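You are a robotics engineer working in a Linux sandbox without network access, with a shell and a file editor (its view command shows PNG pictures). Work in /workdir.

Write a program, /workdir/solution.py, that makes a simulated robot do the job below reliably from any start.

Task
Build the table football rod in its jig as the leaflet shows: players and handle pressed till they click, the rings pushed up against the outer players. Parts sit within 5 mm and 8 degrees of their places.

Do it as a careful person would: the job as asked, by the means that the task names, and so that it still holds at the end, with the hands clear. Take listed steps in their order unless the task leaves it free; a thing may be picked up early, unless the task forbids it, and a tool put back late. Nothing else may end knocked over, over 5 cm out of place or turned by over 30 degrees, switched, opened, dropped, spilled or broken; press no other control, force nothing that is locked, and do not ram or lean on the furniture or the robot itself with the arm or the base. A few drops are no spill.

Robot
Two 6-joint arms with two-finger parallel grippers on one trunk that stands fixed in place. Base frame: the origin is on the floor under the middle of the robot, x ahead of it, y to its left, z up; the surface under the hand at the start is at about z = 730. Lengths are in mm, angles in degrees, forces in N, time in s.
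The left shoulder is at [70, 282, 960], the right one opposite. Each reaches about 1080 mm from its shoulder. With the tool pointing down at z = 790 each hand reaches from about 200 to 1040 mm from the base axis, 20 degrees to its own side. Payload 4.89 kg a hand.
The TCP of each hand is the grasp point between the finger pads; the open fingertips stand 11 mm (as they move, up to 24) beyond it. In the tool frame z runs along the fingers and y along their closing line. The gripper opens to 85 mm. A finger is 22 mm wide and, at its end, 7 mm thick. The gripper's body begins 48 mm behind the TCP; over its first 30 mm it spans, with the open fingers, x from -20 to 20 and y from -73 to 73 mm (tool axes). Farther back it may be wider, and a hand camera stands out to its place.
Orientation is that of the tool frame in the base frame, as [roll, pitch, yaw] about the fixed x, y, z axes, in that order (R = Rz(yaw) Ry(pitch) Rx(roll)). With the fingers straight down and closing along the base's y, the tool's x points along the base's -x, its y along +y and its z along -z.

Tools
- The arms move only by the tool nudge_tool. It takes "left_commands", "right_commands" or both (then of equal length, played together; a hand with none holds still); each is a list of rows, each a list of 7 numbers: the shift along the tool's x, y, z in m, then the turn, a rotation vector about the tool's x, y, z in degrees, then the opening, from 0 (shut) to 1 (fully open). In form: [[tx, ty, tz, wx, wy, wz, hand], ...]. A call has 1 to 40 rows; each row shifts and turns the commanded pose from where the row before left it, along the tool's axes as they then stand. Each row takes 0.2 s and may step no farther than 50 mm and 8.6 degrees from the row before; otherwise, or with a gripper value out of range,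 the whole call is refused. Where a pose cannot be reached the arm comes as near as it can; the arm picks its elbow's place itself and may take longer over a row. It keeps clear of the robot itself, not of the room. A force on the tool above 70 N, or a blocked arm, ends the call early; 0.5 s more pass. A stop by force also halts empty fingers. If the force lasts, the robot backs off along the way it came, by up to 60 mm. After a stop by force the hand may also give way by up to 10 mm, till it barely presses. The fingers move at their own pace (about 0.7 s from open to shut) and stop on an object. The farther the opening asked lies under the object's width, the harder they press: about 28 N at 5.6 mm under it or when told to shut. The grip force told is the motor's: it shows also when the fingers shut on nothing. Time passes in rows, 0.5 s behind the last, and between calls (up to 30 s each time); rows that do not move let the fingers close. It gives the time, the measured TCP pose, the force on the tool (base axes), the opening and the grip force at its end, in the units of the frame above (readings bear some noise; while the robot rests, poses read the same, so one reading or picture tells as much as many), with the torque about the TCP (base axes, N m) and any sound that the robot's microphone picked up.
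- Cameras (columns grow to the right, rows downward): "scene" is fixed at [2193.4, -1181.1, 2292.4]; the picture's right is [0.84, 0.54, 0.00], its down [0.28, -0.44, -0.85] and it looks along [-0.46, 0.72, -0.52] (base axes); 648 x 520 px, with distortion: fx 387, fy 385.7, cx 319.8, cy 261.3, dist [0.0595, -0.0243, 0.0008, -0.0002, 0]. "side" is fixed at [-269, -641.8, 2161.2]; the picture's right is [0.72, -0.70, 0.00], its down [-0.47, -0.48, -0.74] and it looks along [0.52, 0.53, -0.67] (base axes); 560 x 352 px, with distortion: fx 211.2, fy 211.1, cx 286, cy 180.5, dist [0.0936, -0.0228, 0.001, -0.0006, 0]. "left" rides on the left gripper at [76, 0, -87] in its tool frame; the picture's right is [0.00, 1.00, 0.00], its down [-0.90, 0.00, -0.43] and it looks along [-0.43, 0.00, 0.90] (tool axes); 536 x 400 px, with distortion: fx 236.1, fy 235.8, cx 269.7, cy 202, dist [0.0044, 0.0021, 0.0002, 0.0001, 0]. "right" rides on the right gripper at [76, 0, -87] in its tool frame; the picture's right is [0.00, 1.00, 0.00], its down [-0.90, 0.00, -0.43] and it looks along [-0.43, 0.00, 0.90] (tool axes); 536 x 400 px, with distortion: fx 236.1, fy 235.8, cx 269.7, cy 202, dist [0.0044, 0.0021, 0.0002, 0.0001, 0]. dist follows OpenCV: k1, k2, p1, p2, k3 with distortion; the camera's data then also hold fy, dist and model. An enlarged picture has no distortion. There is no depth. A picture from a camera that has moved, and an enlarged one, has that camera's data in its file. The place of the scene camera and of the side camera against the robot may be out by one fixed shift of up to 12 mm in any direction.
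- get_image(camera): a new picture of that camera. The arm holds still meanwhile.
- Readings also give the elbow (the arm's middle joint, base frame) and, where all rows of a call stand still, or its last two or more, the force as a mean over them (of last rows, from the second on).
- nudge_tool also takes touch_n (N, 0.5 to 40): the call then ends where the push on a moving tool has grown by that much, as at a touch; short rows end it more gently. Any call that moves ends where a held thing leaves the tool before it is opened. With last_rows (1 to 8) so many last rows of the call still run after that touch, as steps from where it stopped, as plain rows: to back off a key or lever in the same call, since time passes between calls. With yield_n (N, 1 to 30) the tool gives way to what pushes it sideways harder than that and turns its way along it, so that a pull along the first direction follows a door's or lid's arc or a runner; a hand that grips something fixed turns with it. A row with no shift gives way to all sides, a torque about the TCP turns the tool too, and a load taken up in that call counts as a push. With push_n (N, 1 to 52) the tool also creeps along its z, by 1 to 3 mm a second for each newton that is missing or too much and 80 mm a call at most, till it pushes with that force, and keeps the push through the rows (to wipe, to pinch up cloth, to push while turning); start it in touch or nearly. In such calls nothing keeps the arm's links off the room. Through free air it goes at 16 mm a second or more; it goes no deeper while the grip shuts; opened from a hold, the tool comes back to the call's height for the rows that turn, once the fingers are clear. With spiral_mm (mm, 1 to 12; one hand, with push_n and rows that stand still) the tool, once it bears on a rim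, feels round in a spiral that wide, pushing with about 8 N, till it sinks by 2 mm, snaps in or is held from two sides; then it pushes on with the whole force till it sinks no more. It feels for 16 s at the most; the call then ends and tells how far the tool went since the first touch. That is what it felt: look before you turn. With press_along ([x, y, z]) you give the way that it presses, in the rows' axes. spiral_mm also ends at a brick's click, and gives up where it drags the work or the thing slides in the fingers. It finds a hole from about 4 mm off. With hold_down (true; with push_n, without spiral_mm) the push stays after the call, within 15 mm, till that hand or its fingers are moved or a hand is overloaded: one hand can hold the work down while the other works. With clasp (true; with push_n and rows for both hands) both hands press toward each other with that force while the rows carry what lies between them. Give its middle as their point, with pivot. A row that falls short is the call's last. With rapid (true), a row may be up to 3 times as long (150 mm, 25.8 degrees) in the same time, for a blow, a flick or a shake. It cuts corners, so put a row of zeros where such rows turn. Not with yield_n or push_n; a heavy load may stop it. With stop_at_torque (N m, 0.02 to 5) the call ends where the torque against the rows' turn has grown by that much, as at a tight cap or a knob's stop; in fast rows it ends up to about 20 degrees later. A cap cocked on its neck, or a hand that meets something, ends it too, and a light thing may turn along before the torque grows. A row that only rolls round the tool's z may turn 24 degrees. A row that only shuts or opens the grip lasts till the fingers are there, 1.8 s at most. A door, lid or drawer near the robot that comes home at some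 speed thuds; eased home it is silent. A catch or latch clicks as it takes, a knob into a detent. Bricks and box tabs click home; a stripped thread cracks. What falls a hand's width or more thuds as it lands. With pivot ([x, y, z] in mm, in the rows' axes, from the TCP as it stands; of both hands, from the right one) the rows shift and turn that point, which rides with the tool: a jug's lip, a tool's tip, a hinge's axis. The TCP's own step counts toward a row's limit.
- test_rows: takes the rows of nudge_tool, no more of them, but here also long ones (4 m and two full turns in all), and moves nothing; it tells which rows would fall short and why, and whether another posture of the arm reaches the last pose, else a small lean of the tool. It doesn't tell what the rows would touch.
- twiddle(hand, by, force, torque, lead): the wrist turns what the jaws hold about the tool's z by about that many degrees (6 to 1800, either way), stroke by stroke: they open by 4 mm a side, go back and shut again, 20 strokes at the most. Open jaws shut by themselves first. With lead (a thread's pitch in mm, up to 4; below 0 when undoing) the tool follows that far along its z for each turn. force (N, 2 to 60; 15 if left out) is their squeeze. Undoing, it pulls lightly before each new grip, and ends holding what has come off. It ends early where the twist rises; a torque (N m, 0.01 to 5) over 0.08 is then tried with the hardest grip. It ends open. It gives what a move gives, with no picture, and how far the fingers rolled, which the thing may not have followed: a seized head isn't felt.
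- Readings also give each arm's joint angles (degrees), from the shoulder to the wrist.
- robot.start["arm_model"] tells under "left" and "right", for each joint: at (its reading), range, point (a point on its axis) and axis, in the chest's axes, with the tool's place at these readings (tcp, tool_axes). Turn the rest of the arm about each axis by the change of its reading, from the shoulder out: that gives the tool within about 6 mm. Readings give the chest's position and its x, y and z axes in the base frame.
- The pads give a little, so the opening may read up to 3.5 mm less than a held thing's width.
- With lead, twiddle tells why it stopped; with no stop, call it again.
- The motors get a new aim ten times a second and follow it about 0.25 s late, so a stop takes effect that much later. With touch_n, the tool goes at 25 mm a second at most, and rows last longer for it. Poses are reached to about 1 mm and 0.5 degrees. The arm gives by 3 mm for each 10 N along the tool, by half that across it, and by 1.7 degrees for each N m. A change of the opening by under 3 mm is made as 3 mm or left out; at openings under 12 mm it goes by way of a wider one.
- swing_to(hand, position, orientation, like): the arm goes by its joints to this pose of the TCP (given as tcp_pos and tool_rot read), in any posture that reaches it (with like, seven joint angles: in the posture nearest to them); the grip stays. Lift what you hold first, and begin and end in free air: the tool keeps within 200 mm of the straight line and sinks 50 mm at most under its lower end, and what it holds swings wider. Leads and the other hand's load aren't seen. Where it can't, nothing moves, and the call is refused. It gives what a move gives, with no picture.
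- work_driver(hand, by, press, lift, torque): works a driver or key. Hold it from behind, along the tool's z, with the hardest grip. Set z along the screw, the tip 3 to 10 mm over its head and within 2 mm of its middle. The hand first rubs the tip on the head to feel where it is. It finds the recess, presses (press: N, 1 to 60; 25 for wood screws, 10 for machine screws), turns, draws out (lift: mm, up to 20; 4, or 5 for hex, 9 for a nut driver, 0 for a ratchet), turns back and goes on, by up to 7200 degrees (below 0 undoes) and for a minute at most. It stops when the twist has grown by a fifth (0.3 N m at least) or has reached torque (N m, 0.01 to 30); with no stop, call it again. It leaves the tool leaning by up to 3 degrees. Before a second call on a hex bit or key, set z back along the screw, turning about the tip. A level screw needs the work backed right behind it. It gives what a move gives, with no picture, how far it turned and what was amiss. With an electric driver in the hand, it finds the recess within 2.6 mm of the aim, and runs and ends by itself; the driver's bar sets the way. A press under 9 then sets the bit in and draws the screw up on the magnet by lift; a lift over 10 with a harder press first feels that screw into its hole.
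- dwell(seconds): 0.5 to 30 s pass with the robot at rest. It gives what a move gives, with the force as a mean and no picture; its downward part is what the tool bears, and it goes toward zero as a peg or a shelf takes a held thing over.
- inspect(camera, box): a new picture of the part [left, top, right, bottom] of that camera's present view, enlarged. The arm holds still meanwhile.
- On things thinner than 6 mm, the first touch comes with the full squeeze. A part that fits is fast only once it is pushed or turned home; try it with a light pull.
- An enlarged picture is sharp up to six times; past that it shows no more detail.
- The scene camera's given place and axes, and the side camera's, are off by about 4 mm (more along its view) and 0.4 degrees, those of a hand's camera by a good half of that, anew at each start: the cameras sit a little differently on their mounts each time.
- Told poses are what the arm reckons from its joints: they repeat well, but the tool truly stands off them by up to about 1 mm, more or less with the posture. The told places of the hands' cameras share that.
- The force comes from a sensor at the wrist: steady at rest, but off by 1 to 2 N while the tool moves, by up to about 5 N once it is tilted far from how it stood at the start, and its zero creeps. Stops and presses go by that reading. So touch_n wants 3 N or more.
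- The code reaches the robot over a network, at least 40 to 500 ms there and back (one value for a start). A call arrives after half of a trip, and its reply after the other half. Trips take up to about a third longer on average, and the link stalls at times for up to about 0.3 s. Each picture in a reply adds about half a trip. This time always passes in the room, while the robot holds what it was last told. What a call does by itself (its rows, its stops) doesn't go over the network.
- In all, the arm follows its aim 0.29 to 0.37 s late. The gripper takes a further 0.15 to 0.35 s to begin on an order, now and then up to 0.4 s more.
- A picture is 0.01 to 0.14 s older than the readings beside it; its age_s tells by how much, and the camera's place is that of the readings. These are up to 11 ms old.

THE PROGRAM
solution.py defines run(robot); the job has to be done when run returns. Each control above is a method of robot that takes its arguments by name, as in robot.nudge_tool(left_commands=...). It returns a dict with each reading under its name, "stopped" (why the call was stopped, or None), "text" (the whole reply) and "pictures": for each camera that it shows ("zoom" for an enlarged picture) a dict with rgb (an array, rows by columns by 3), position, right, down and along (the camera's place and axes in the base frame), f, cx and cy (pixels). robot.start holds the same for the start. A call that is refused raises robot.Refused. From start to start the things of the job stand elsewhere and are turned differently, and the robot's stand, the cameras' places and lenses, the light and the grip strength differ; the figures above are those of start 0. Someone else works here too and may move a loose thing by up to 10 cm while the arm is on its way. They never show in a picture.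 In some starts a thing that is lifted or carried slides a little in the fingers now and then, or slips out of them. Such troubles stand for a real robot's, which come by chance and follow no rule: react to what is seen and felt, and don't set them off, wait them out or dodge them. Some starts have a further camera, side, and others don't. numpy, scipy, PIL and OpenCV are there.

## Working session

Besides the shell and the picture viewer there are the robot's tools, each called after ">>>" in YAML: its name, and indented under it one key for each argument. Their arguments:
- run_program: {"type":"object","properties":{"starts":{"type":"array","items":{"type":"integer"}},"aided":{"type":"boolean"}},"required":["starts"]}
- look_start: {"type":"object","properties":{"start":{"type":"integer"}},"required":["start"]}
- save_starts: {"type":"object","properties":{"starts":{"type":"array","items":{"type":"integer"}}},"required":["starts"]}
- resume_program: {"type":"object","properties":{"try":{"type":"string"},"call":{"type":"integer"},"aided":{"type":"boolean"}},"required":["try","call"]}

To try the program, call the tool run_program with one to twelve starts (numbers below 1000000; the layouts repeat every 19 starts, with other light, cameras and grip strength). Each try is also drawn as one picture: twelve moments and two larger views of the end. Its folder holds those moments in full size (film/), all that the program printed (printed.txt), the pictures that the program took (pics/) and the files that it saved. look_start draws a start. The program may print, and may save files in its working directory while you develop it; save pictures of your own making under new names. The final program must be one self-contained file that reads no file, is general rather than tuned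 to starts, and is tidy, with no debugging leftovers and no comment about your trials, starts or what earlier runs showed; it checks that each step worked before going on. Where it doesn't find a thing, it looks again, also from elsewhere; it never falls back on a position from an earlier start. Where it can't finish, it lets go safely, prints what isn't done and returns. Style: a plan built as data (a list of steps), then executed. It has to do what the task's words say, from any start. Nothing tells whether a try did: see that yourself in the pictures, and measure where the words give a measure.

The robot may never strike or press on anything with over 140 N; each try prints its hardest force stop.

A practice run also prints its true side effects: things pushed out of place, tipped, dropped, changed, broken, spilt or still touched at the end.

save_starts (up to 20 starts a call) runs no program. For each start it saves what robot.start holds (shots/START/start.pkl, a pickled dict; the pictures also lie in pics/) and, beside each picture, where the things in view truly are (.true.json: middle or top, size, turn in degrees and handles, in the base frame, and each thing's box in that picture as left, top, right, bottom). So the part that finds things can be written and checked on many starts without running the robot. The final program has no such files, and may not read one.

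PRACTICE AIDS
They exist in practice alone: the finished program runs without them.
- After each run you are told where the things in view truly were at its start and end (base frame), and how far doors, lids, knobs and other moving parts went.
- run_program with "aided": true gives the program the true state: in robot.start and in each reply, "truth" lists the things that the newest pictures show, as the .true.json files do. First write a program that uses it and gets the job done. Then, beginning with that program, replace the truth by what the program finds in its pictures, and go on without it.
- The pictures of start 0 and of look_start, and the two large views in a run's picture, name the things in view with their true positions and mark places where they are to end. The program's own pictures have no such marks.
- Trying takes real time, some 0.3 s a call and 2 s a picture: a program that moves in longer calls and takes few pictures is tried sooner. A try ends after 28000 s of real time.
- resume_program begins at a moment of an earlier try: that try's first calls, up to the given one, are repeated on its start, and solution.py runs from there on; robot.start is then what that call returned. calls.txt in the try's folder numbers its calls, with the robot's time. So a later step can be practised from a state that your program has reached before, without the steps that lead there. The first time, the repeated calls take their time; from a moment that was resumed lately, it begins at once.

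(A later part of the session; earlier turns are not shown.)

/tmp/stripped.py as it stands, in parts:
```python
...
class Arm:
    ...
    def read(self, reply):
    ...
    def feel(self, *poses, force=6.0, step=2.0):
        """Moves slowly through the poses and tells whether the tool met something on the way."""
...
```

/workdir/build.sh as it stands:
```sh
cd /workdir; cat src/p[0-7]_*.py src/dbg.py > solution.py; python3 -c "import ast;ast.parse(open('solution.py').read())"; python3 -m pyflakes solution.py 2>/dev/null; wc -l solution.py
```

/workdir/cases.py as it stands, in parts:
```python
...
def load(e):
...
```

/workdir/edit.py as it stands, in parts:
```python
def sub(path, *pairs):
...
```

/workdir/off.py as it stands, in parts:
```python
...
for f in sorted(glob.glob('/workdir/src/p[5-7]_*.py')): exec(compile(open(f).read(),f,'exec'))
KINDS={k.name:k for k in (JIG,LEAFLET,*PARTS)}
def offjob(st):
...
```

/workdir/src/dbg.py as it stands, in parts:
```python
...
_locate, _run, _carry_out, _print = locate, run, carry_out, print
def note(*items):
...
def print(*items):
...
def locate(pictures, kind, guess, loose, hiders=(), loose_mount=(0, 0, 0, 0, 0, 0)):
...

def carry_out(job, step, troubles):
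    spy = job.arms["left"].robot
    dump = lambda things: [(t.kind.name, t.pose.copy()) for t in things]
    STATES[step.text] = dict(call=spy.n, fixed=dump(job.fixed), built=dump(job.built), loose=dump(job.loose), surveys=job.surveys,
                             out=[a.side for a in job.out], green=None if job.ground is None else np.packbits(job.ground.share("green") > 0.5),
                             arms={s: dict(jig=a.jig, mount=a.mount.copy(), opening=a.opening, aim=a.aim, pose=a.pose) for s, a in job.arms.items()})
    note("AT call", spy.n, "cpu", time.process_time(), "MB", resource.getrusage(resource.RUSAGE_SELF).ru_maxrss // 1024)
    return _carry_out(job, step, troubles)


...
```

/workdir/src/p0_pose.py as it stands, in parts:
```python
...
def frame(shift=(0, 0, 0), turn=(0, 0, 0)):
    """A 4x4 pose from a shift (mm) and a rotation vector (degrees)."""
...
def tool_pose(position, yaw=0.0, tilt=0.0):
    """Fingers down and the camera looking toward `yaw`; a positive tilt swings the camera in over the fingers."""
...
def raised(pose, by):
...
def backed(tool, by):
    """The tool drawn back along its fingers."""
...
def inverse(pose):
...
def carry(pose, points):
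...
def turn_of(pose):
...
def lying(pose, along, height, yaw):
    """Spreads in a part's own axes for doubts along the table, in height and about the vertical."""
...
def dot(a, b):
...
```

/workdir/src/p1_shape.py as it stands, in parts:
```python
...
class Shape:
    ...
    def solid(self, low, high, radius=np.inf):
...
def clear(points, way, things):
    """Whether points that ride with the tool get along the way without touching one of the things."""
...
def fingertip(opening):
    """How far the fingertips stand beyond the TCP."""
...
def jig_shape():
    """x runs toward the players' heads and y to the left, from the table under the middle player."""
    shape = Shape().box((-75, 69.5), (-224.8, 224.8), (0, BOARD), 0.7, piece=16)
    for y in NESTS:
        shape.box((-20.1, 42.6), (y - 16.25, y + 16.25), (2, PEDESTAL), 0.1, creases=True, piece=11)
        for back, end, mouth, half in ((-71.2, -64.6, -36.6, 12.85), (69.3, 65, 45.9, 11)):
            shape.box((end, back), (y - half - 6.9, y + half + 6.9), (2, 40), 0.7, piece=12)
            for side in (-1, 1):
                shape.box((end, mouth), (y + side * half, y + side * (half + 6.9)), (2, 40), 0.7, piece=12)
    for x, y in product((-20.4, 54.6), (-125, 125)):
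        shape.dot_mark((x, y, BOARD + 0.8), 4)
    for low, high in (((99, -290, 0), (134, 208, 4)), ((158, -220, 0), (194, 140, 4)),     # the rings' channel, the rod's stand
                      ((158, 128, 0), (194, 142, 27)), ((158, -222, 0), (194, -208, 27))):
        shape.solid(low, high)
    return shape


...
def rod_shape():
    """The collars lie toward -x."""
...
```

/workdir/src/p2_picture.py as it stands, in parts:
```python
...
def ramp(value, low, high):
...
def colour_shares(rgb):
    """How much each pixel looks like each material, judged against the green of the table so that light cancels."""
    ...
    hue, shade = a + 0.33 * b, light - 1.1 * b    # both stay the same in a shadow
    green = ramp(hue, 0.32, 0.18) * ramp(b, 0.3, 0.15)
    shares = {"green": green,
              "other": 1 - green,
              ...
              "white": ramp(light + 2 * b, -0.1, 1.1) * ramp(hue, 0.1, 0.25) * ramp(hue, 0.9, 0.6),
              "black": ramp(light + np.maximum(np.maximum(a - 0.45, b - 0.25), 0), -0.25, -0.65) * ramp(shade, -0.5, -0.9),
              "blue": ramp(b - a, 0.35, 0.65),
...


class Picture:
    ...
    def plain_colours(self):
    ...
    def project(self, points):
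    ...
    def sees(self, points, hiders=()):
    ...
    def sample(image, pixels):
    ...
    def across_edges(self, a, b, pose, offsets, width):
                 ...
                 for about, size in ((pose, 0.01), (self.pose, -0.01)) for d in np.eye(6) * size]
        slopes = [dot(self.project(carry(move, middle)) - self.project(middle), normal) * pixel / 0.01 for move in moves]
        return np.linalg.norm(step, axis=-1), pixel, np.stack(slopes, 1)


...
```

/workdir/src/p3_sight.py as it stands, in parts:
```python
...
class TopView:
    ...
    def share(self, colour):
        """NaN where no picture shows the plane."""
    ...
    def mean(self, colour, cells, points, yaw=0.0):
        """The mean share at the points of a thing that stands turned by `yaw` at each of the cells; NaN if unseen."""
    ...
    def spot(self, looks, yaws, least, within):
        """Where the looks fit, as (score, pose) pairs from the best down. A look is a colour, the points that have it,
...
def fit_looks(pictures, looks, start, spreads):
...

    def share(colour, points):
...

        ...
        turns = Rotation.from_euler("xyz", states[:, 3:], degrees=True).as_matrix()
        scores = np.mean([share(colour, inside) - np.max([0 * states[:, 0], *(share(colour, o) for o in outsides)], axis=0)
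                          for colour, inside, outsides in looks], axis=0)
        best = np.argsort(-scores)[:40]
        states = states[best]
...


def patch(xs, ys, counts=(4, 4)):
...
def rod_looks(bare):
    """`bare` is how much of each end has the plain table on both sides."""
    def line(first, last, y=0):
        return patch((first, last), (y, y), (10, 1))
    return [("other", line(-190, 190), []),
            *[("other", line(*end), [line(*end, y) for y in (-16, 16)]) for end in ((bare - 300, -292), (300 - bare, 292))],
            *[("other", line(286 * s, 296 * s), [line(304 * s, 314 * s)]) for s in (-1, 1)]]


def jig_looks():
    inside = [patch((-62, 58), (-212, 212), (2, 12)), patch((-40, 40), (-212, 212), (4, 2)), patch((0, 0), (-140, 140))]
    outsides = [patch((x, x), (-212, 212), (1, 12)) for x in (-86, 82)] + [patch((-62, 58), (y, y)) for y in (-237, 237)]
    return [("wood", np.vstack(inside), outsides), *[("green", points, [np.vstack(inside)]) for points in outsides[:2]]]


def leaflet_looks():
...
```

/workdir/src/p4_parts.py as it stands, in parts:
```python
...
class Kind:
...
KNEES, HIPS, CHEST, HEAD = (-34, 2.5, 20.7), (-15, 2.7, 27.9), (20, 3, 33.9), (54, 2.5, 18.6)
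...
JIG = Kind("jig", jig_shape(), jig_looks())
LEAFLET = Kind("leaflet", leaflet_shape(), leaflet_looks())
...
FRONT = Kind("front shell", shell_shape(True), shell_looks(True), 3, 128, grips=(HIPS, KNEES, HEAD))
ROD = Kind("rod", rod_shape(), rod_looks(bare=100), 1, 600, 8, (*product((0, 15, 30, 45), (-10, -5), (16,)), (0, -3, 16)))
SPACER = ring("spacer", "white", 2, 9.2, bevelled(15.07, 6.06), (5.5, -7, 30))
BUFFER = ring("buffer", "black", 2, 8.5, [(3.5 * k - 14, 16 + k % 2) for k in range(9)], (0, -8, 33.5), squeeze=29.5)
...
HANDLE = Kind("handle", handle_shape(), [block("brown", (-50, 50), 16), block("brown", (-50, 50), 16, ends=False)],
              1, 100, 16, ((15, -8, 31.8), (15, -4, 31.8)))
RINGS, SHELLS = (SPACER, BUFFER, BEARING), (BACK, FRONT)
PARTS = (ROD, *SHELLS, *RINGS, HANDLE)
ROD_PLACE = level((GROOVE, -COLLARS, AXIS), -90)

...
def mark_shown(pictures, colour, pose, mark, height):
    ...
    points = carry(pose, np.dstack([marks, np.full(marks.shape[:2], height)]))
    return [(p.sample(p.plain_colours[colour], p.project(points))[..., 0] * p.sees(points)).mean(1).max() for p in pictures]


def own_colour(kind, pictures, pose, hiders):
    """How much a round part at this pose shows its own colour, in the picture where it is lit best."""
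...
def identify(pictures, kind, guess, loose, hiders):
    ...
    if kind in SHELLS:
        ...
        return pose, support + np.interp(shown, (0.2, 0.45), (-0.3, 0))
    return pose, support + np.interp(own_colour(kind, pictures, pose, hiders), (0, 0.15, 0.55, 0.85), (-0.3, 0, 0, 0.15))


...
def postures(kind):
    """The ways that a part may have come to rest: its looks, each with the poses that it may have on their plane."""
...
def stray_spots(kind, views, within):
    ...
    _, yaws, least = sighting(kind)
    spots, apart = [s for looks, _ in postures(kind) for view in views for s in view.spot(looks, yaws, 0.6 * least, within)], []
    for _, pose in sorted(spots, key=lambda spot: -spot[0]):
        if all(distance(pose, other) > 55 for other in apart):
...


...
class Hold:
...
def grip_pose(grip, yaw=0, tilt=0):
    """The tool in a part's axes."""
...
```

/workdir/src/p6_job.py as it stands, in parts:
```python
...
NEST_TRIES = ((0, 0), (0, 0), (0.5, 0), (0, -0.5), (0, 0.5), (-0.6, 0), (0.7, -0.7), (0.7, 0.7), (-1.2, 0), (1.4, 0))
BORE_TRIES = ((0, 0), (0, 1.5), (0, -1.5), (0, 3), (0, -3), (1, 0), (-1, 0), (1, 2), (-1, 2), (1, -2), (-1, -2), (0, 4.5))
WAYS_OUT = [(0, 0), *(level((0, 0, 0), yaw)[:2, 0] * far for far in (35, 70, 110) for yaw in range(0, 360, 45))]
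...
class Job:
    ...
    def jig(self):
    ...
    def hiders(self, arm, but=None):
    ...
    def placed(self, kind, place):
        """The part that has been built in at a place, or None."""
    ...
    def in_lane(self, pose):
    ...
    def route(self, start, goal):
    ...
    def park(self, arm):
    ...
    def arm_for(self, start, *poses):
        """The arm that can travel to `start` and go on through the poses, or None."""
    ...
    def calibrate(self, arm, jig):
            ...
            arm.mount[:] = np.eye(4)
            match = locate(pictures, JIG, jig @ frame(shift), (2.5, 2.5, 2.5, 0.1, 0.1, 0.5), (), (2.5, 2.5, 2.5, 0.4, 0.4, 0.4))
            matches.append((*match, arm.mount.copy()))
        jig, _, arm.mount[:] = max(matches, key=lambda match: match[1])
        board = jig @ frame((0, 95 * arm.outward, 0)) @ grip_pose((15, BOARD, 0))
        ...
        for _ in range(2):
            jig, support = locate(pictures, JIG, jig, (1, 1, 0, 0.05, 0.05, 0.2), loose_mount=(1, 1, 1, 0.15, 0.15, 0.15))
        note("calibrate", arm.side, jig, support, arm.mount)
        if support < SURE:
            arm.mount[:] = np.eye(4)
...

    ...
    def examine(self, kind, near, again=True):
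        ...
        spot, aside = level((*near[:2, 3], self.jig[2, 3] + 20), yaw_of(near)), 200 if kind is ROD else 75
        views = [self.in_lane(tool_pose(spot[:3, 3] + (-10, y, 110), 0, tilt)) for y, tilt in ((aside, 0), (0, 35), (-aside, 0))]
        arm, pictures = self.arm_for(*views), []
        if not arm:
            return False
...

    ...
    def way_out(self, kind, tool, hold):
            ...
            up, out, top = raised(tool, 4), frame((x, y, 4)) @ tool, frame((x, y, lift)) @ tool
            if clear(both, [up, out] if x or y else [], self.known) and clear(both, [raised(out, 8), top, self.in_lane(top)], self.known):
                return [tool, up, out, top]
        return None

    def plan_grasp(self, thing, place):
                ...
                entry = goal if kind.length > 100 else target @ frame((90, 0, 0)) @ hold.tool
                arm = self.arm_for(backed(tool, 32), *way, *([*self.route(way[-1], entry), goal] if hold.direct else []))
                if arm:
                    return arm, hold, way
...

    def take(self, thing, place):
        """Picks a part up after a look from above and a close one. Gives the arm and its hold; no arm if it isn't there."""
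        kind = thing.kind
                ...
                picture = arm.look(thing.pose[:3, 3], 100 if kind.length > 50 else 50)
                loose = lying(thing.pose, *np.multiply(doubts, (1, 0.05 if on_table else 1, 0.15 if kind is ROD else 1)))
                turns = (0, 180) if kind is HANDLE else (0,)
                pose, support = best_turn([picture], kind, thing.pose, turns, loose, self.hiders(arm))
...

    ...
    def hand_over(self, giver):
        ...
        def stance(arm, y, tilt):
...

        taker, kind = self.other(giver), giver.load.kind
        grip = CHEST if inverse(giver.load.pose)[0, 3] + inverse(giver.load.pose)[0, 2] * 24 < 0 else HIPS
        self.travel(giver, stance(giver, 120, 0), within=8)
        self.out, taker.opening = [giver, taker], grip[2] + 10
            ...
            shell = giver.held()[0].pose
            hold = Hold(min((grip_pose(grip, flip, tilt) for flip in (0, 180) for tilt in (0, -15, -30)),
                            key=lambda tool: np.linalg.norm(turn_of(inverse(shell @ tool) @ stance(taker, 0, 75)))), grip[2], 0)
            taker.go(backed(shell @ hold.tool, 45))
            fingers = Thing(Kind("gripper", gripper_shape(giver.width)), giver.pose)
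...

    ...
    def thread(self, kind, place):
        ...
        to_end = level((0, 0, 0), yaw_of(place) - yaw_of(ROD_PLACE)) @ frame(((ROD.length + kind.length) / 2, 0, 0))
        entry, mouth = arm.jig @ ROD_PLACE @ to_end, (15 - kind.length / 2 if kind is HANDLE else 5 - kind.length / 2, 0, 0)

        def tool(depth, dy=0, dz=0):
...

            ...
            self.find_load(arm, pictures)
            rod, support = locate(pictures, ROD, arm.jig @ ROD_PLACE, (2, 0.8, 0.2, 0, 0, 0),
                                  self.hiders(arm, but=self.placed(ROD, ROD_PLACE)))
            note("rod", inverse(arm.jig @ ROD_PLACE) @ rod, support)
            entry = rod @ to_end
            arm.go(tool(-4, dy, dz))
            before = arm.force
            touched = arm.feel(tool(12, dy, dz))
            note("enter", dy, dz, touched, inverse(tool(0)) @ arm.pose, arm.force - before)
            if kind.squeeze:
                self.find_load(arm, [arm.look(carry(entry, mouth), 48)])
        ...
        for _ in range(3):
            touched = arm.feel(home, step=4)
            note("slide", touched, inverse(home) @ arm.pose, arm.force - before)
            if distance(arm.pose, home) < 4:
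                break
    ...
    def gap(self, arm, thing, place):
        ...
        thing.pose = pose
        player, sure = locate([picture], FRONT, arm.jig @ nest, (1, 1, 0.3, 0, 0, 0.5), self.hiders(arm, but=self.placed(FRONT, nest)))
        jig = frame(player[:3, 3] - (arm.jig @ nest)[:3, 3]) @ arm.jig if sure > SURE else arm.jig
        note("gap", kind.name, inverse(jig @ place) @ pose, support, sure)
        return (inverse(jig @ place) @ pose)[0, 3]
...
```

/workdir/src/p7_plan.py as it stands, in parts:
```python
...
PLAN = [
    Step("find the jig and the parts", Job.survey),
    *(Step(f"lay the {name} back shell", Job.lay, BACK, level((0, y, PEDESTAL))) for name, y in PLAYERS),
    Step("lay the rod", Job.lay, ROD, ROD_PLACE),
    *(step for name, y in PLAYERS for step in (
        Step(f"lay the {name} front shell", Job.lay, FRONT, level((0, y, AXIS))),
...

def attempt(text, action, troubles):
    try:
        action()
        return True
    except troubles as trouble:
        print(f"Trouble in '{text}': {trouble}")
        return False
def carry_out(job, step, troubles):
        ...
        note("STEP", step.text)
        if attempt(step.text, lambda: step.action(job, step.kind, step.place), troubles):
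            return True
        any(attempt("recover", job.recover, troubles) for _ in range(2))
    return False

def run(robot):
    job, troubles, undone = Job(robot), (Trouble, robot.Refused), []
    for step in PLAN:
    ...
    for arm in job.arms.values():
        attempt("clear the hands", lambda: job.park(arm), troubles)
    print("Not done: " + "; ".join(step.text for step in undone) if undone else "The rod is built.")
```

```bash
cd /workdir && python3 - <<'E'
from edit import sub
s=open('src/p0_pose.py').read()
doc='''"""Builds the table football rod in its jig.

PLAN, at the end of the file, lists the leaflet's steps; `run` carries them out one by one. Things are spotted by their
colours in the hand cameras' pictures and measured by matching their edges. Lengths are in mm, angles in degrees and
forces in N; a pose is a 4x4 matrix, in the base frame unless said otherwise.
"""

'''
if not s.startswith('"""'): open('src/p0_pose.py','w').write(doc+s)
sub('src/p1_shape.py',
('''    for low, high in (((99, -290, 0), (134, 208, 4)), ((158, -220, 0), (194, 140, 4)),     # the rings' channel, the rod's stand
                      ((158, 128, 0), (194, 142, 27)), ((158, -222, 0), (194, -208, 27))):
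        shape.solid(low, high)
    return shape
''','''    shape.solid((99, -290, 0), (134, 208, 4))     # the rings' channel
    shape.solid((158, -220, 0), (194, 140, 4))    # the rod's stand, and its posts
    return shape.solid((158, 128, 0), (194, 142, 27)).solid((158, -222, 0), (194, -208, 27))
'''))
sub('src/p2_picture.py',
('''    green = ramp(hue, 0.32, 0.18) * ramp(b, 0.3, 0.15)
''','''    brightest = light + np.maximum(np.maximum(a - 0.45, b - 0.25), 0)
    green = ramp(hue, 0.32, 0.18) * ramp(b, 0.3, 0.15)
'''),
('''ramp(light + np.maximum(np.maximum(a - 0.45, b - 0.25), 0), -0.25, -0.65)''','''ramp(brightest, -0.25, -0.65)'''),
('''        slopes = [dot(self.project(carry(move, middle)) - self.project(middle), normal) * pixel / 0.01 for move in moves]
        return np.linalg.norm(step, axis=-1), pixel, np.stack(slopes, 1)
''','''        shifts = [dot(self.project(carry(move, middle)) - self.project(middle), normal) * pixel for move in moves]
        return np.linalg.norm(step, axis=-1), pixel, np.stack(shifts, 1) / 0.01
'''))
sub('src/p3_sight.py',
('''        scores = np.mean([share(colour, inside) - np.max([0 * states[:, 0], *(share(colour, o) for o in outsides)], axis=0)
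                          for colour, inside, outsides in looks], axis=0)
''','''        scores = np.zeros(len(states))
        for colour, inside, outsides in looks:
            around = np.max([np.zeros(len(states)), *(share(colour, points) for points in outsides)], axis=0)
            scores += (share(colour, inside) - around) / len(looks)
'''),
('''        return patch((first, last), (y, y), (10, 1))
    return [("other", line(-190, 190), []),
            *[("other", line(*end), [line(*end, y) for y in (-16, 16)]) for end in ((bare - 300, -292), (300 - bare, 292))],
''','''        return patch((first, last), (y, y), (10, 1))

    ends = ((bare - 300, -292), (300 - bare, 292))
    return [("other", line(-190, 190), []),
            *[("other", line(*end), [line(*end, y) for y in (-16, 16)]) for end in ends],
'''),
('''    outsides = [patch((x, x), (-212, 212), (1, 12)) for x in (-86, 82)] + [patch((-62, 58), (y, y)) for y in (-237, 237)]
    return [("wood", np.vstack(inside), outsides), *[("green", points, [np.vstack(inside)]) for points in outsides[:2]]]
''','''    sides = [patch((x, x), (-212, 212), (1, 12)) for x in (-86, 82)]
    ends = [patch((-62, 58), (y, y)) for y in (-237, 237)]
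    return [("wood", np.vstack(inside), sides + ends), *[("green", side, [np.vstack(inside)]) for side in sides]]
'''))
sub('src/p4_parts.py',
('''ROD = Kind("rod", rod_shape(), rod_looks(bare=100), 1, 600, 8, (*product((0, 15, 30, 45), (-10, -5), (16,)), (0, -3, 16)))''',
'''ROD = Kind("rod", rod_shape(), rod_looks(bare=100), 1, 600, 8,
           (*product((0, 15, 30, 45), (-10, -5), (16,)), (0, -3, 16)))'''),
('''PARTS = (ROD, *SHELLS, *RINGS, HANDLE)
''',''),
('''    return [(p.sample(p.plain_colours[colour], p.project(points))[..., 0] * p.sees(points)).mean(1).max() for p in pictures]
''','''    shares = [p.sample(p.plain_colours[colour], p.project(points))[..., 0] * p.sees(points) for p in pictures]
    return [share.mean(1).max() for share in shares]
'''),
('''    return pose, support + np.interp(own_colour(kind, pictures, pose, hiders), (0, 0.15, 0.55, 0.85), (-0.3, 0, 0, 0.15))
''','''    shown = own_colour(kind, pictures, pose, hiders)
    return pose, support + np.interp(shown, (0, 0.15, 0.55, 0.85), (-0.3, 0, 0, 0.15))
'''),
('''    spots, apart = [s for looks, _ in postures(kind) for view in views for s in view.spot(looks, yaws, 0.6 * least, within)], []
''','''    spots, apart = [], []
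    for (looks, _), view in product(postures(kind), views):
        spots += view.spot(looks, yaws, 0.6 * least, within)
'''))
sub('src/p6_job.py',
('''BORE_TRIES = ((0, 0), (0, 1.5), (0, -1.5), (0, 3), (0, -3), (1, 0), (-1, 0), (1, 2), (-1, 2), (1, -2), (-1, -2), (0, 4.5))''',
'''BORE_TRIES = ((0, 0), (0, 1.5), (0, -1.5), (0, 3), (0, -3), *product((1, -1), (0, 2, -2)), (0, 4.5))'''),
('''            match = locate(pictures, JIG, jig @ frame(shift), (2.5, 2.5, 2.5, 0.1, 0.1, 0.5), (), (2.5, 2.5, 2.5, 0.4, 0.4, 0.4))
''','''            match = locate(pictures, JIG, jig @ frame(shift), (2.5, 2.5, 2.5, 0.1, 0.1, 0.5),
                           loose_mount=(2.5, 2.5, 2.5, 0.4, 0.4, 0.4))
'''),
('''            jig, support = locate(pictures, JIG, jig, (1, 1, 0, 0.05, 0.05, 0.2), loose_mount=(1, 1, 1, 0.15, 0.15, 0.15))
''','''            jig, support = locate(pictures, JIG, jig, (1, 1, 0, 0.05, 0.05, 0.2),
                                  loose_mount=(1, 1, 1, 0.15, 0.15, 0.15))
'''),
('''        views = [self.in_lane(tool_pose(spot[:3, 3] + (-10, y, 110), 0, tilt)) for y, tilt in ((aside, 0), (0, 35), (-aside, 0))]
''','''        views = [self.in_lane(tool_pose(spot[:3, 3] + (-10, y, 110), 0, tilt))
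                 for y, tilt in ((aside, 0), (0, 35), (-aside, 0))]
'''),
('''            if clear(both, [up, out] if x or y else [], self.known) and clear(both, [raised(out, 8), top, self.in_lane(top)], self.known):
''','''            legs = [up, out] if x or y else [], [raised(out, 8), top, self.in_lane(top)]
            if all(clear(both, leg, self.known) for leg in legs):
'''),
('''                arm = self.arm_for(backed(tool, 32), *way, *([*self.route(way[-1], entry), goal] if hold.direct else []))
''','''                onward = [*self.route(way[-1], entry), goal] if hold.direct else []
                arm = self.arm_for(backed(tool, 32), *way, *onward)
'''),
('''"""Picks a part up after a look from above and a close one. Gives the arm and its hold; no arm if it isn't there."""''',
'''"""Picks a part up after a look from above and a close one. Gives the arm, None if it's gone, and the hold."""'''),
('''                loose = lying(thing.pose, *np.multiply(doubts, (1, 0.05 if on_table else 1, 0.15 if kind is ROD else 1)))
''','''                along, up, yaw = doubts
                loose = lying(thing.pose, along, up * (0.05 if on_table else 1), yaw * (0.15 if kind is ROD else 1))
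'''),
('''        grip = CHEST if inverse(giver.load.pose)[0, 3] + inverse(giver.load.pose)[0, 2] * 24 < 0 else HIPS
''','''        fingertips = carry(inverse(giver.load.pose), (0, 0, fingertip(giver.width)))
        grip = CHEST if fingertips[0] < 0 else HIPS
'''),
('''            hold = Hold(min((grip_pose(grip, flip, tilt) for flip in (0, 180) for tilt in (0, -15, -30)),
                            key=lambda tool: np.linalg.norm(turn_of(inverse(shell @ tool) @ stance(taker, 0, 75)))), grip[2], 0)
''','''            choices = [Hold(grip_pose(grip, flip, tilt), grip[2], 0) for flip in (0, 180) for tilt in (0, -15, -30)]
            hold = min(choices, key=lambda h: np.linalg.norm(turn_of(inverse(shell @ h.tool) @ stance(taker, 0, 75))))
'''),
('''        entry, mouth = arm.jig @ ROD_PLACE @ to_end, (15 - kind.length / 2 if kind is HANDLE else 5 - kind.length / 2, 0, 0)
''','''        entry, mouth = arm.jig @ ROD_PLACE @ to_end, ((15 if kind is HANDLE else 5) - kind.length / 2, 0, 0)
'''),
('''            rod, support = locate(pictures, ROD, arm.jig @ ROD_PLACE, (2, 0.8, 0.2, 0, 0, 0),
                                  self.hiders(arm, but=self.placed(ROD, ROD_PLACE)))
            note("rod", inverse(arm.jig @ ROD_PLACE) @ rod, support)
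''','''            rod, _ = locate(pictures, ROD, arm.jig @ ROD_PLACE, (2, 0.8, 0.2, 0, 0, 0),
                            self.hiders(arm, but=self.placed(ROD, ROD_PLACE)))
            note("rod", inverse(arm.jig @ ROD_PLACE) @ rod, _)
'''),
('''            before = arm.force
            touched = arm.feel(tool(12, dy, dz))
            note("enter", dy, dz, touched, inverse(tool(0)) @ arm.pose, arm.force - before)
''','''            arm.feel(tool(12, dy, dz))
            note("enter", dy, dz, inverse(tool(0)) @ arm.pose, arm.force)
'''),
('''            touched = arm.feel(home, step=4)
            note("slide", touched, inverse(home) @ arm.pose, arm.force - before)
''','''            arm.feel(home, step=4)
            note("slide", inverse(home) @ arm.pose, arm.force)
'''),
('''        player, sure = locate([picture], FRONT, arm.jig @ nest, (1, 1, 0.3, 0, 0, 0.5), self.hiders(arm, but=self.placed(FRONT, nest)))
''','''        player, sure = locate([picture], FRONT, arm.jig @ nest, (1, 1, 0.3, 0, 0, 0.5),
                              self.hiders(arm, but=self.placed(FRONT, nest)))
'''))
sub('src/p7_plan.py',
('''def attempt(text, action, troubles):
    try:
        action()
        return True
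    except troubles as trouble:
''','''def attempt(text, action, *arguments):
    try:
        action(*arguments)
        return True
    except Exception as trouble:
'''),
('''def carry_out(job, step, troubles):''','''def carry_out(job, step):'''),
('''attempt(step.text, lambda: step.action(job, step.kind, step.place), troubles):''','''attempt(step.text, step.action, job, step.kind, step.place):'''),
('''        any(attempt("recover", job.recover, troubles) for _ in range(2))
''','''        if not attempt("recover", job.recover):
            attempt("recover", job.recover)
'''),
('''    job, troubles, undone = Job(robot), (Trouble, robot.Refused), []''','''    job, undone = Job(robot), []'''),
('''carry_out(job, step, troubles):
            undone''','''carry_out(job, step):
            undone'''),
('''attempt("clear the hands", lambda: job.park(arm), troubles)''','''attempt("clear the hands", job.park, arm)'''))
sub('src/dbg.py',('def carry_out(job, step, troubles):','def carry_out(job, step):'),('_carry_out(job, step, troubles)','_carry_out(job, step)'))
sub('off.py',('(JIG,LEAFLET,*PARTS)','(JIG,LEAFLET,ROD,*SHELLS,*RINGS,HANDLE)'))
E
bash final.sh; bash build.sh; grep -n PARTS *.py | grep -v "^solution" | head
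```

```text
1525 lines; notes left: 0
UNUSED in module {'direct', 'CELL', 'length', 'SIZE', 'cost', 'vital', 'CORNER', 'flat_looks', 'grips'}
1711 solution.py
```

>>> run_program:
  starts: [100,101,102,103,104,105,106,107]
  aided: true

```text
start 100: the program ran to its end; ended at 671 s after 394 calls; force stops 0; side effects: none; picture: runs/038_start100/film.png
truly, at the start (base frame, mm): player back shell middle [522.0, 232.0, 739.0], turned 36.0 degrees; player back shell middle [465.0, -347.0, 739.0], turned 140.0 degrees; player back shell middle [674.0, -445.0, 739.0], turned -119.0 degrees; football rod middle [781.0, -130.0, 758.0], turned 0.0 degrees; spacer middle [721.0, 24.0, 749.0], turned 0.0 degrees; buffer middle [722.0, -124.0, 751.0], turned 91.0 degrees; spacer middle [721.0, 99.0, 749.0], turned 0.0 degrees; buffer middle [722.0, -189.0, 751.0], turned -90.0 degrees; bearing middle [722.0, -45.0, 753.0], turned -180.0 degrees; player front shell middle [663.0, 246.0, 737.0], turned -24.0 degrees; player front shell middle [461.0, 66.0, 737.0], turned 16.0 degrees; player front shell middle [590.0, -582.0, 737.0], turned -75.0 degrees; rod handle middle [722.0, -305.0, 750.0], turned -2.0 degrees
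truly, at the end (base frame, mm): player back shell middle [606.0, 100.0, 770.0], turned -90.0 degrees; player back shell middle [606.0, -89.0, 770.0], turned -90.0 degrees; player back shell middle [606.0, -279.0, 770.0], turned -90.0 degrees; football rod middle [625.0, -123.0, 775.0], turned -180.0 degrees; spacer middle [626.0, -303.0, 774.0], turned 0.0 degrees; buffer middle [625.0, 143.0, 774.0], turned -180.0 degrees; spacer middle [625.0, 123.0, 774.0], turned 180.0 degrees; buffer middle [625.0, -323.0, 774.0], turned 0.0 degrees; bearing middle [626.0, -347.0, 774.0], turned 0.0 degrees; player front shell middle [606.0, 99.0, 782.0], turned -90.0 degrees; player front shell middle [606.0, -89.0, 782.0], turned -90.0 degrees; player front shell middle [606.0, -279.0, 782.0], turned -90.0 degrees; rod handle middle [626.0, -423.0, 774.0], turned 0.0 degrees
The rod is built.

start 101: the program ran to its end; ended at 860 s after 466 calls; force stops 0; side effects: none; picture: runs/038_start101/film.png
truly, at the start (base frame, mm): player back shell middle [302.0, 150.0, 739.0], turned 177.0 degrees; player back shell middle [415.0, -384.0, 739.0], turned 107.0 degrees; player back shell middle [273.0, -308.0, 739.0], turned -136.0 degrees; football rod middle [581.0, -130.0, 758.0], turned 0.0 degrees; spacer middle [521.0, 24.0, 749.0], turned 0.0 degrees; buffer middle [522.0, -124.0, 751.0], turned 91.0 degrees; spacer middle [522.0, 99.0, 749.0], turned 0.0 degrees; buffer middle [522.0, -189.0, 751.0], turned -90.0 degrees; bearing middle [522.0, -45.0, 753.0], turned 180.0 degrees; player front shell middle [407.0, 254.0, 737.0], turned -60.0 degrees; player front shell middle [478.0, 166.0, 737.0], turned -98.0 degrees; player front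 shell middle [299.0, -511.0, 737.0], turned -131.0 degrees; rod handle middle [522.0, -305.0, 750.0], turned -2.0 degrees; leaflet middle [784.0, -111.0, 863.0], turned -93.0 degrees
truly, at the end (base frame, mm): player back shell middle [406.0, 99.0, 770.0], turned -90.0 degrees; player back shell middle [407.0, -281.0, 770.0], turned -90.0 degrees; player back shell middle [406.0, -89.0, 770.0], turned -90.0 degrees; football rod middle [425.0, -123.0, 775.0], turned -180.0 degrees; spacer middle [426.0, -304.0, 774.0], turned 178.0 degrees; buffer middle [425.0, 142.0, 774.0], turned 4.0 degrees; spacer middle [425.0, 122.0, 774.0], turned 2.0 degrees; buffer middle [426.0, -324.0, 774.0], turned 0.0 degrees; bearing middle [426.0, -349.0, 774.0], turned 0.0 degrees; player front shell middle [406.0, 99.0, 782.0], turned -90.0 degrees; player front shell middle [406.0, -89.0, 782.0], turned -90.0 degrees; player front shell middle [407.0, -281.0, 782.0], turned -90.0 degrees; rod handle middle [426.0, -423.0, 774.0], turned 0.0 degrees
Trouble in 'lay the right back shell': the back shell slipped out of the fingers
The rod is built.

start 102: the program ran to its end; ended at 807 s after 452 calls; force stops 0; side effects: none; picture: runs/038_start102/film.png
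truly, at the start (base frame, mm): player back shell middle [435.0, 389.0, 739.0], turned -49.0 degrees; player back shell middle [328.0, -178.0, 739.0], turned -159.0 degrees; player back shell middle [392.0, -468.0, 739.0], turned 38.0 degrees; football rod middle [631.0, -30.0, 758.0], turned 0.0 degrees; spacer middle [572.0, 124.0, 749.0], turned 0.0 degrees; buffer middle [572.0, -24.0, 751.0], turned 91.0 degrees; spacer middle [572.0, 199.0, 749.0], turned 0.0 degrees; buffer middle [572.0, -89.0, 751.0], turned -90.0 degrees; bearing middle [572.0, 55.0, 753.0], turned 180.0 degrees; player front shell middle [560.0, 398.0, 737.0], turned 31.0 degrees; player front shell middle [342.0, 113.0, 737.0], turned 2.0 degrees; player front shell middle [435.0, -306.0, 737.0], turned 103.0 degrees; rod handle middle [572.0, -205.0, 750.0], turned -2.0 degrees; leaflet middle [804.0, 67.0, 863.0], turned -80.0 degrees
truly, at the end (base frame, mm): player back shell middle [456.0, 199.0, 770.0], turned -90.0 degrees; player back shell middle [456.0, 11.0, 770.0], turned -90.0 degrees; player back shell middle [456.0, -180.0, 770.0], turned -90.0 degrees; football rod middle [475.0, -23.0, 775.0], turned 180.0 degrees; spacer middle [475.0, -203.0, 774.0], turned 0.0 degrees; buffer middle [475.0, 242.0, 774.0], turned 180.0 degrees; spacer middle [475.0, 222.0, 774.0], turned 180.0 degrees; buffer middle [475.0, -223.0, 774.0], turned 0.0 degrees; bearing middle [475.0, -248.0, 774.0], turned 180.0 degrees; player front shell middle [456.0, 199.0, 782.0], turned -90.0 degrees; player front shell middle [456.0, 10.0, 782.0], turned -90.0 degrees; player front shell middle [456.0, -180.0, 782.0], turned -90.0 degrees; rod handle middle [475.0, -323.0, 774.0], turned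 0.0 degrees; wash nozzle middle [430.0, -840.0, 746.0], turned -90.0 degrees; wash nozzle middle [370.0, -840.0, 746.0], turned -90.0 degrees; wash nozzle middle [490.0, -840.0, 746.0], turned -90.0 degrees
The rod is built.

start 103: the program ran to its end; ended at 736 s after 390 calls; force stops 0; side effects: none; picture: runs/038_start103/film.png
truly, at the start (base frame, mm): player back shell middle [483.0, 183.0, 739.0], turned -98.0 degrees; player back shell middle [397.0, -210.0, 739.0], turned 136.0 degrees; player back shell middle [537.0, -585.0, 739.0], turned -70.0 degrees; football rod middle [731.0, -130.0, 758.0], turned 0.0 degrees; spacer middle [671.0, 24.0, 749.0], turned 0.0 degrees; buffer middle [672.0, -124.0, 751.0], turned 91.0 degrees; spacer middle [672.0, 99.0, 749.0], turned 0.0 degrees; buffer middle [672.0, -189.0, 751.0], turned -90.0 degrees; bearing middle [672.0, -45.0, 753.0], turned 180.0 degrees; player front shell middle [572.0, 289.0, 737.0], turned 39.0 degrees; player front shell middle [426.0, 62.0, 737.0], turned -1.0 degrees; player front shell middle [495.0, -439.0, 737.0], turned 130.0 degrees; rod handle middle [672.0, -305.0, 750.0], turned -2.0 degrees; leaflet middle [909.0, -130.0, 863.0], turned -82.0 degrees
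truly, at the end (base frame, mm): player back shell middle [555.0, 100.0, 770.0], turned -90.0 degrees; player back shell middle [556.0, -89.0, 770.0], turned -90.0 degrees; player back shell middle [557.0, -280.0, 770.0], turned -90.0 degrees; football rod middle [575.0, -123.0, 775.0], turned -180.0 degrees; spacer middle [576.0, -303.0, 774.0], turned 180.0 degrees; buffer middle [574.0, 143.0, 774.0], turned 0.0 degrees; spacer middle [574.0, 123.0, 774.0], turned 0.0 degrees; buffer middle [576.0, -323.0, 774.0], turned -180.0 degrees; bearing middle [576.0, -347.0, 774.0], turned -180.0 degrees; player front shell middle [555.0, 100.0, 782.0], turned -89.0 degrees; player front shell middle [556.0, -89.0, 782.0], turned -90.0 degrees; player front shell middle [557.0, -280.0, 782.0], turned -90.0 degrees; rod handle middle [577.0, -423.0, 774.0], turned 1.0 degrees
The rod is built.

start 104: the program ran to its end; ended at 720 s after 384 calls; force stops 0; side effects: none; picture: runs/038_start104/film.png
truly, at the start (base frame, mm): player back shell middle [500.0, 288.0, 739.0], turned 82.0 degrees; player back shell middle [331.0, -233.0, 739.0], turned 35.0 degrees; player back shell middle [356.0, -410.0, 739.0], turned 11.0 degrees; football rod middle [631.0, -30.0, 758.0], turned 0.0 degrees; spacer middle [572.0, 124.0, 749.0], turned 0.0 degrees; buffer middle [572.0, -24.0, 751.0], turned 91.0 degrees; spacer middle [572.0, 199.0, 749.0], turned 0.0 degrees; buffer middle [572.0, -89.0, 751.0], turned -90.0 degrees; bearing middle [572.0, 55.0, 753.0], turned 180.0 degrees; player front shell middle [408.0, 400.0, 737.0], turned 55.0 degrees; player front shell middle [329.0, 200.0, 737.0], turned 157.0 degrees; player front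 shell middle [473.0, -349.0, 737.0], turned 67.0 degrees; rod handle middle [572.0, -205.0, 750.0], turned -2.0 degrees; leaflet middle [808.0, -73.0, 863.0], turned -92.0 degrees
truly, at the end (base frame, mm): player back shell middle [456.0, 199.0, 770.0], turned -90.0 degrees; player back shell middle [457.0, 11.0, 770.0], turned -90.0 degrees; player back shell middle [457.0, -180.0, 770.0], turned -90.0 degrees; football rod middle [476.0, -23.0, 775.0], turned -180.0 degrees; spacer middle [476.0, -203.0, 774.0], turned 0.0 degrees; buffer middle [475.0, 242.0, 774.0], turned -180.0 degrees; spacer middle [475.0, 222.0, 774.0], turned 0.0 degrees; buffer middle [476.0, -223.0, 774.0], turned 180.0 degrees; bearing middle [476.0, -247.0, 774.0], turned -180.0 degrees; player front shell middle [456.0, 199.0, 782.0], turned -90.0 degrees; player front shell middle [457.0, 11.0, 782.0], turned -90.0 degrees; player front shell middle [457.0, -179.0, 782.0], turned -90.0 degrees; rod handle middle [476.0, -323.0, 774.0], turned 0.0 degrees; wash nozzle middle [370.0, -840.0, 746.0], turned -90.0 degrees; wash nozzle middle [430.0, -840.0, 746.0], turned -90.0 degrees; wash nozzle middle [490.0, -840.0, 746.0], turned -90.0 degrees
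The rod is built.

start 105: the program ran to its end; ended at 642 s after 388 calls; force stops 0; side effects: none; picture: runs/038_start105/film.png
truly, at the start (base frame, mm): player back shell middle [697.0, 239.0, 739.0], turned 169.0 degrees; player back shell middle [612.0, -439.0, 739.0], turned -32.0 degrees; player back shell middle [482.0, -343.0, 739.0], turned 155.0 degrees; football rod middle [781.0, -130.0, 758.0], turned 0.0 degrees; spacer middle [721.0, 24.0, 749.0], turned 0.0 degrees; buffer middle [722.0, -124.0, 751.0], turned 91.0 degrees; spacer middle [721.0, 99.0, 749.0], turned 0.0 degrees; buffer middle [722.0, -189.0, 751.0], turned -90.0 degrees; bearing middle [722.0, -45.0, 753.0], turned -180.0 degrees; player front shell middle [527.0, 222.0, 737.0], turned 119.0 degrees; player front shell middle [484.0, -101.0, 737.0], turned -12.0 degrees; player front shell middle [560.0, -638.0, 737.0], turned 80.0 degrees; rod handle middle [722.0, -305.0, 750.0], turned -2.0 degrees
truly, at the end (base frame, mm): player back shell middle [605.0, 99.0, 770.0], turned -90.0 degrees; player back shell middle [606.0, -280.0, 770.0], turned -90.0 degrees; player back shell middle [606.0, -89.0, 770.0], turned -90.0 degrees; football rod middle [625.0, -123.0, 775.0], turned -180.0 degrees; spacer middle [625.0, -303.0, 774.0], turned 0.0 degrees; buffer middle [624.0, 143.0, 774.0], turned 0.0 degrees; spacer middle [624.0, 123.0, 774.0], turned 0.0 degrees; buffer middle [625.0, -323.0, 774.0], turned 180.0 degrees; bearing middle [625.0, -347.0, 774.0], turned -180.0 degrees; player front shell middle [605.0, 100.0, 782.0], turned -90.0 degrees; player front shell middle [606.0, -89.0, 782.0], turned -90.0 degrees; player front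 shell middle [606.0, -279.0, 782.0], turned -90.0 degrees; rod handle middle [626.0, -423.0, 774.0], turned 172.0 degrees
The rod is built.

start 106: the program ran to its end; ended at 665 s after 386 calls; force stops 0; side effects: none; picture: runs/038_start106/film.png
truly, at the start (base frame, mm): player back shell middle [457.0, 410.0, 739.0], turned -100.0 degrees; player back shell middle [366.0, -103.0, 739.0], turned -17.0 degrees; player back shell middle [456.0, -476.0, 739.0], turned 46.0 degrees; football rod middle [681.0, -30.0, 758.0], turned 0.0 degrees; spacer middle [622.0, 124.0, 749.0], turned 0.0 degrees; buffer middle [622.0, -24.0, 751.0], turned 91.0 degrees; spacer middle [622.0, 199.0, 749.0], turned 0.0 degrees; buffer middle [622.0, -89.0, 751.0], turned -90.0 degrees; bearing middle [622.0, 55.0, 753.0], turned 180.0 degrees; player front shell middle [368.0, 227.0, 737.0], turned -161.0 degrees; player front shell middle [356.0, 52.0, 737.0], turned -8.0 degrees; player front shell middle [453.0, -323.0, 737.0], turned -121.0 degrees; rod handle middle [622.0, -205.0, 750.0], turned -2.0 degrees; leaflet middle [826.0, -106.0, 863.0], turned -93.0 degrees
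truly, at the end (base frame, mm): player back shell middle [506.0, 199.0, 770.0], turned -90.0 degrees; player back shell middle [507.0, 11.0, 770.0], turned -90.0 degrees; player back shell middle [507.0, -180.0, 770.0], turned -90.0 degrees; football rod middle [525.0, -23.0, 775.0], turned -180.0 degrees; spacer middle [526.0, -204.0, 774.0], turned 0.0 degrees; buffer middle [525.0, 242.0, 774.0], turned -180.0 degrees; spacer middle [525.0, 222.0, 774.0], turned 0.0 degrees; buffer middle [526.0, -224.0, 774.0], turned 180.0 degrees; bearing middle [526.0, -248.0, 774.0], turned -180.0 degrees; player front shell middle [506.0, 199.0, 782.0], turned -90.0 degrees; player front shell middle [507.0, 11.0, 782.0], turned -90.0 degrees; player front shell middle [507.0, -180.0, 782.0], turned -90.0 degrees; rod handle middle [526.0, -323.0, 774.0], turned 0.0 degrees; wash nozzle middle [420.0, -840.0, 746.0], turned -90.0 degrees; wash nozzle middle [480.0, -840.0, 746.0], turned -90.0 degrees; wash nozzle middle [540.0, -840.0, 746.0], turned -90.0 degrees
The rod is built.

start 107: the program ran to its end; ended at 847 s after 419 calls; force stops 0; side effects: none; picture: runs/038_start107/film.png
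truly, at the start (base frame, mm): player back shell middle [468.0, 264.0, 739.0], turned -123.0 degrees; player back shell middle [434.0, -75.0, 739.0], turned -169.0 degrees; player back shell middle [538.0, -362.0, 739.0], turned 45.0 degrees; football rod middle [731.0, -80.0, 758.0], turned 0.0 degrees; spacer middle [672.0, 74.0, 749.0], turned 0.0 degrees; buffer middle [672.0, -74.0, 751.0], turned 91.0 degrees; spacer middle [672.0, 149.0, 749.0], turned 0.0 degrees; buffer middle [672.0, -139.0, 751.0], turned -90.0 degrees; bearing middle [672.0, 5.0, 753.0], turned 180.0 degrees; player front shell middle [660.0, 278.0, 737.0], turned 84.0 degrees; player front shell middle [422.0, 67.0, 737.0], turned -125.0 degrees; player front shell middle [514.0, -508.0, 737.0], turned -110.0 degrees; rod handle middle [672.0, -255.0, 750.0], turned -2.0 degrees; leaflet middle [896.0, -113.0, 863.0], turned -84.0 degrees
truly, at the end (base frame, mm): player back shell middle [555.0, 149.0, 770.0], turned -90.0 degrees; player back shell middle [557.0, -230.0, 770.0], turned -90.0 degrees; football rod middle [575.0, -73.0, 775.0], turned -180.0 degrees; spacer middle [576.0, -253.0, 774.0], turned 0.0 degrees; buffer middle [574.0, 192.0, 774.0], turned 174.0 degrees; spacer middle [574.0, 172.0, 774.0], turned 1.0 degrees; buffer middle [576.0, -273.0, 774.0], turned 180.0 degrees; bearing middle [576.0, -297.0, 774.0], turned 0.0 degrees; player front shell middle [555.0, 149.0, 782.0], turned -90.0 degrees; player front shell middle [557.0, -230.0, 782.0], turned -90.0 degrees; rod handle middle [577.0, -373.0, 774.0], turned 178.0 degrees; wash nozzle middle [470.0, -890.0, 746.0], turned -90.0 degrees
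Trouble in 'lay the right front shell': the front shell slipped out of the fingers
The rod is built.
```

```bash
cd /workdir; for d in runs/038*; do echo "$(basename $d): snaps $(grep -c 'heard.*snap' $d/notes.txt) other: $(grep 'heard' $d/notes.txt | grep -v snap | wc -l) seats $(grep -c '^seat' $d/notes.txt) enters $(grep -c '^enter' $d/notes.txt) examine $(grep -c '^examine' $d/notes.txt) grasps $(grep -c '^grasp' $d/notes.txt) pushed $(grep -c '^pushed' $d/notes.txt) cpu $(grep 'AT call' $d/notes.txt | tail -1 | cut -d' ' -f5)"; done; python3 - <<'E'
import glob,re,collections,numpy as np
S=collections.defaultdict(list)
for d in sorted(glob.glob('runs/038*')):
    for l in open(d+'/notes.txt'):
        m=re.match(r'(look|load|confirm|gap|target|rod|calibrate) ?([a-z ]*?) ?\(.*?\) (-?\d\.\d\d)',l)
        if m: S[m[1],m[2]].append(float(m[3]))
for k in sorted(S): print(k,len(S[k]),np.sort(S[k])[:4],np.median(S[k]))
E
grep -h "^gap\|^pressed" runs/038_start101/notes.txt runs/038_start106/notes.txt | cut -c1-120
```

```text
038_start100: snaps 4 other: 0 seats 8 enters 6 examine 0 grasps 13 pushed 3 cpu 105.35
038_start101: snaps 4 other: 0 seats 7 enters 6 examine 3 grasps 14 pushed 2 cpu 136.27
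038_start102: snaps 4 other: 0 seats 13 enters 11 examine 0 grasps 13 pushed 2 cpu 109.41
038_start103: snaps 4 other: 0 seats 7 enters 8 examine 0 grasps 13 pushed 2 cpu 108.87
038_start104: snaps 4 other: 0 seats 7 enters 6 examine 0 grasps 13 pushed 2 cpu 101.85
038_start105: snaps 4 other: 0 seats 7 enters 8 examine 0 grasps 13 pushed 2 cpu 96.38
038_start106: snaps 4 other: 0 seats 7 enters 8 examine 0 grasps 13 pushed 2 cpu 104.15
038_start107: snaps 4 other: 0 seats 9 enters 6 examine 1 grasps 14 pushed 2 cpu 113.05
('calibrate', 'left') 8 [0.68 0.71 0.77 0.79] 0.795
('calibrate', 'right') 8 [0.63 0.73 0.77 0.8 ] 0.8
('confirm', 'back shell') 24 [0.46 0.68 0.75 0.77] 0.845
('confirm', 'front shell') 24 [0.75 0.79 0.79 0.86] 0.96
('confirm', 'rod') 8 [0.79 0.86 0.86 0.9 ] 0.9
('gap', 'bearing') 17 [0.84 0.85 0.86 0.86] 0.96
('gap', 'buffer') 32 [0.7  0.74 0.74 0.77] 0.945
('gap', 'handle') 24 [0.82 0.86 0.88 0.94] 1.03
('gap', 'spacer') 16 [0.67 0.83 0.83 0.86] 0.9299999999999999
('load', 'back shell') 27 [0.56 0.63 0.67 0.69] 0.85
('load', 'bearing') 10 [0.86 0.87 0.88 0.88] 0.91
('load', 'buffer') 44 [0.72 0.74 0.75 0.75] 0.83
('load', 'front shell') 30 [0.68 0.72 0.76 0.77] 0.855
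('load', 'handle') 10 [0.85 0.94 0.94 0.95] 0.955
('load', 'rod') 8 [0.74 0.89 0.91 0.92] 0.9299999999999999
('load', 'spacer') 17 [0.83 0.84 0.85 0.85] 0.89
('look', 'back shell') 52 [-0.02  0.78  0.84  0.85] 1.02
('look', 'bearing') 16 [1.05 1.06 1.07 1.07] 1.09
('look', 'buffer') 32 [1.01 1.02 1.03 1.03] 1.07
('look', 'front shell') 50 [0.81 0.82 0.84 0.87] 1.025
('look', 'handle') 16 [0.88 0.88 0.89 0.93] 0.975
('look', 'rod') 16 [0.89 0.92 0.97 0.97] 0.99
('look', 'spacer') 32 [0.8  0.82 0.84 0.86] 0.96
('rod', '') 59 [0.7  0.73 0.76 0.81] 0.98
('target', '') 65 [0.62 0.63 0.64 0.65] 0.8
gap spacer (-0.1 0.3 0.1 | 0.2 -0.1 -0.0) 1.09 0.77
gap buffer (-0.2 0.3 -0.5 | -0.2 0.2 -0.3) 0.93 0.72
gap spacer (0.2 0.1 -0.8 | -0.1 -0.2 0.3) 0.67 0.81
gap buffer (61.2 0.5 -0.7 | 0.1 0.1 0.2) 1.00 0.81
gap bearing (0.4 0.4 -0.6 | -0.0 0.3 -0.1) 0.87 0.87
gap handle (-0.6 1.2 -1.3 | 0.2 0.1 0.3) 1.08 0.00
gap handle (2.9 1.2 -1.5 | 0.2 0.1 0.3) 1.06 0.00
pressed (10.4 0.5 -1.6 | -0.4 -0.4 0.2)
gap handle (-1.7 1.5 -1.7 | 0.2 0.1 0.3) 1.03 0.00
gap bearing (0.4 0.6 -0.6 | -0.0 0.3 -0.1) 0.85 0.88
gap buffer (2.3 0.3 -0.6 | -0.2 0.2 -0.3) 0.91 0.72
pressed (7.3 0.2 -0.1 | -0.2 -0.1 -0.2)
gap buffer (-0.5 0.6 -0.8 | -0.2 0.2 -0.3) 1.00 0.70
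gap spacer (0.8 -0.2 -0.4 | 0.1 0.2 0.0) 1.05 0.76
gap buffer (0.3 -0.0 -0.4 | 0.1 -0.1 -0.0) 1.00 0.75
gap spacer (0.9 -0.1 0.8 | -0.1 0.2 -0.0) 0.91 0.81
gap buffer (1.4 0.3 0.5 | 0.0 0.2 0.0) 1.01 0.79
gap bearing (0.8 0.3 -0.5 | 0.1 0.2 0.2) 1.02 0.87
gap handle (0.1 0.9 -0.9 | 0.0 -0.1 0.1) 1.04 0.00
gap handle (0.1 0.9 -1.2 | 0.0 -0.1 0.2) 0.99 0.00
pressed (7.3 0.1 -1.4 | -0.0 -0.2 0.4)
gap handle (-2.2 1.2 -1.5 | 0.0 -0.1 0.2) 1.11 0.00
gap bearing (0.8 0.3 -0.8 | 0.1 0.2 0.3) 0.94 0.84
gap buffer (2.1 0.8 -0.4 | 0.1 -0.1 -0.0) 0.95 0.82
pressed (7.8 0.1 -0.7 | -0.2 -0.3 -0.1)
gap buffer (-0.8 0.7 -0.4 | 0.1 -0.1 0.0) 1.03 0.83
```

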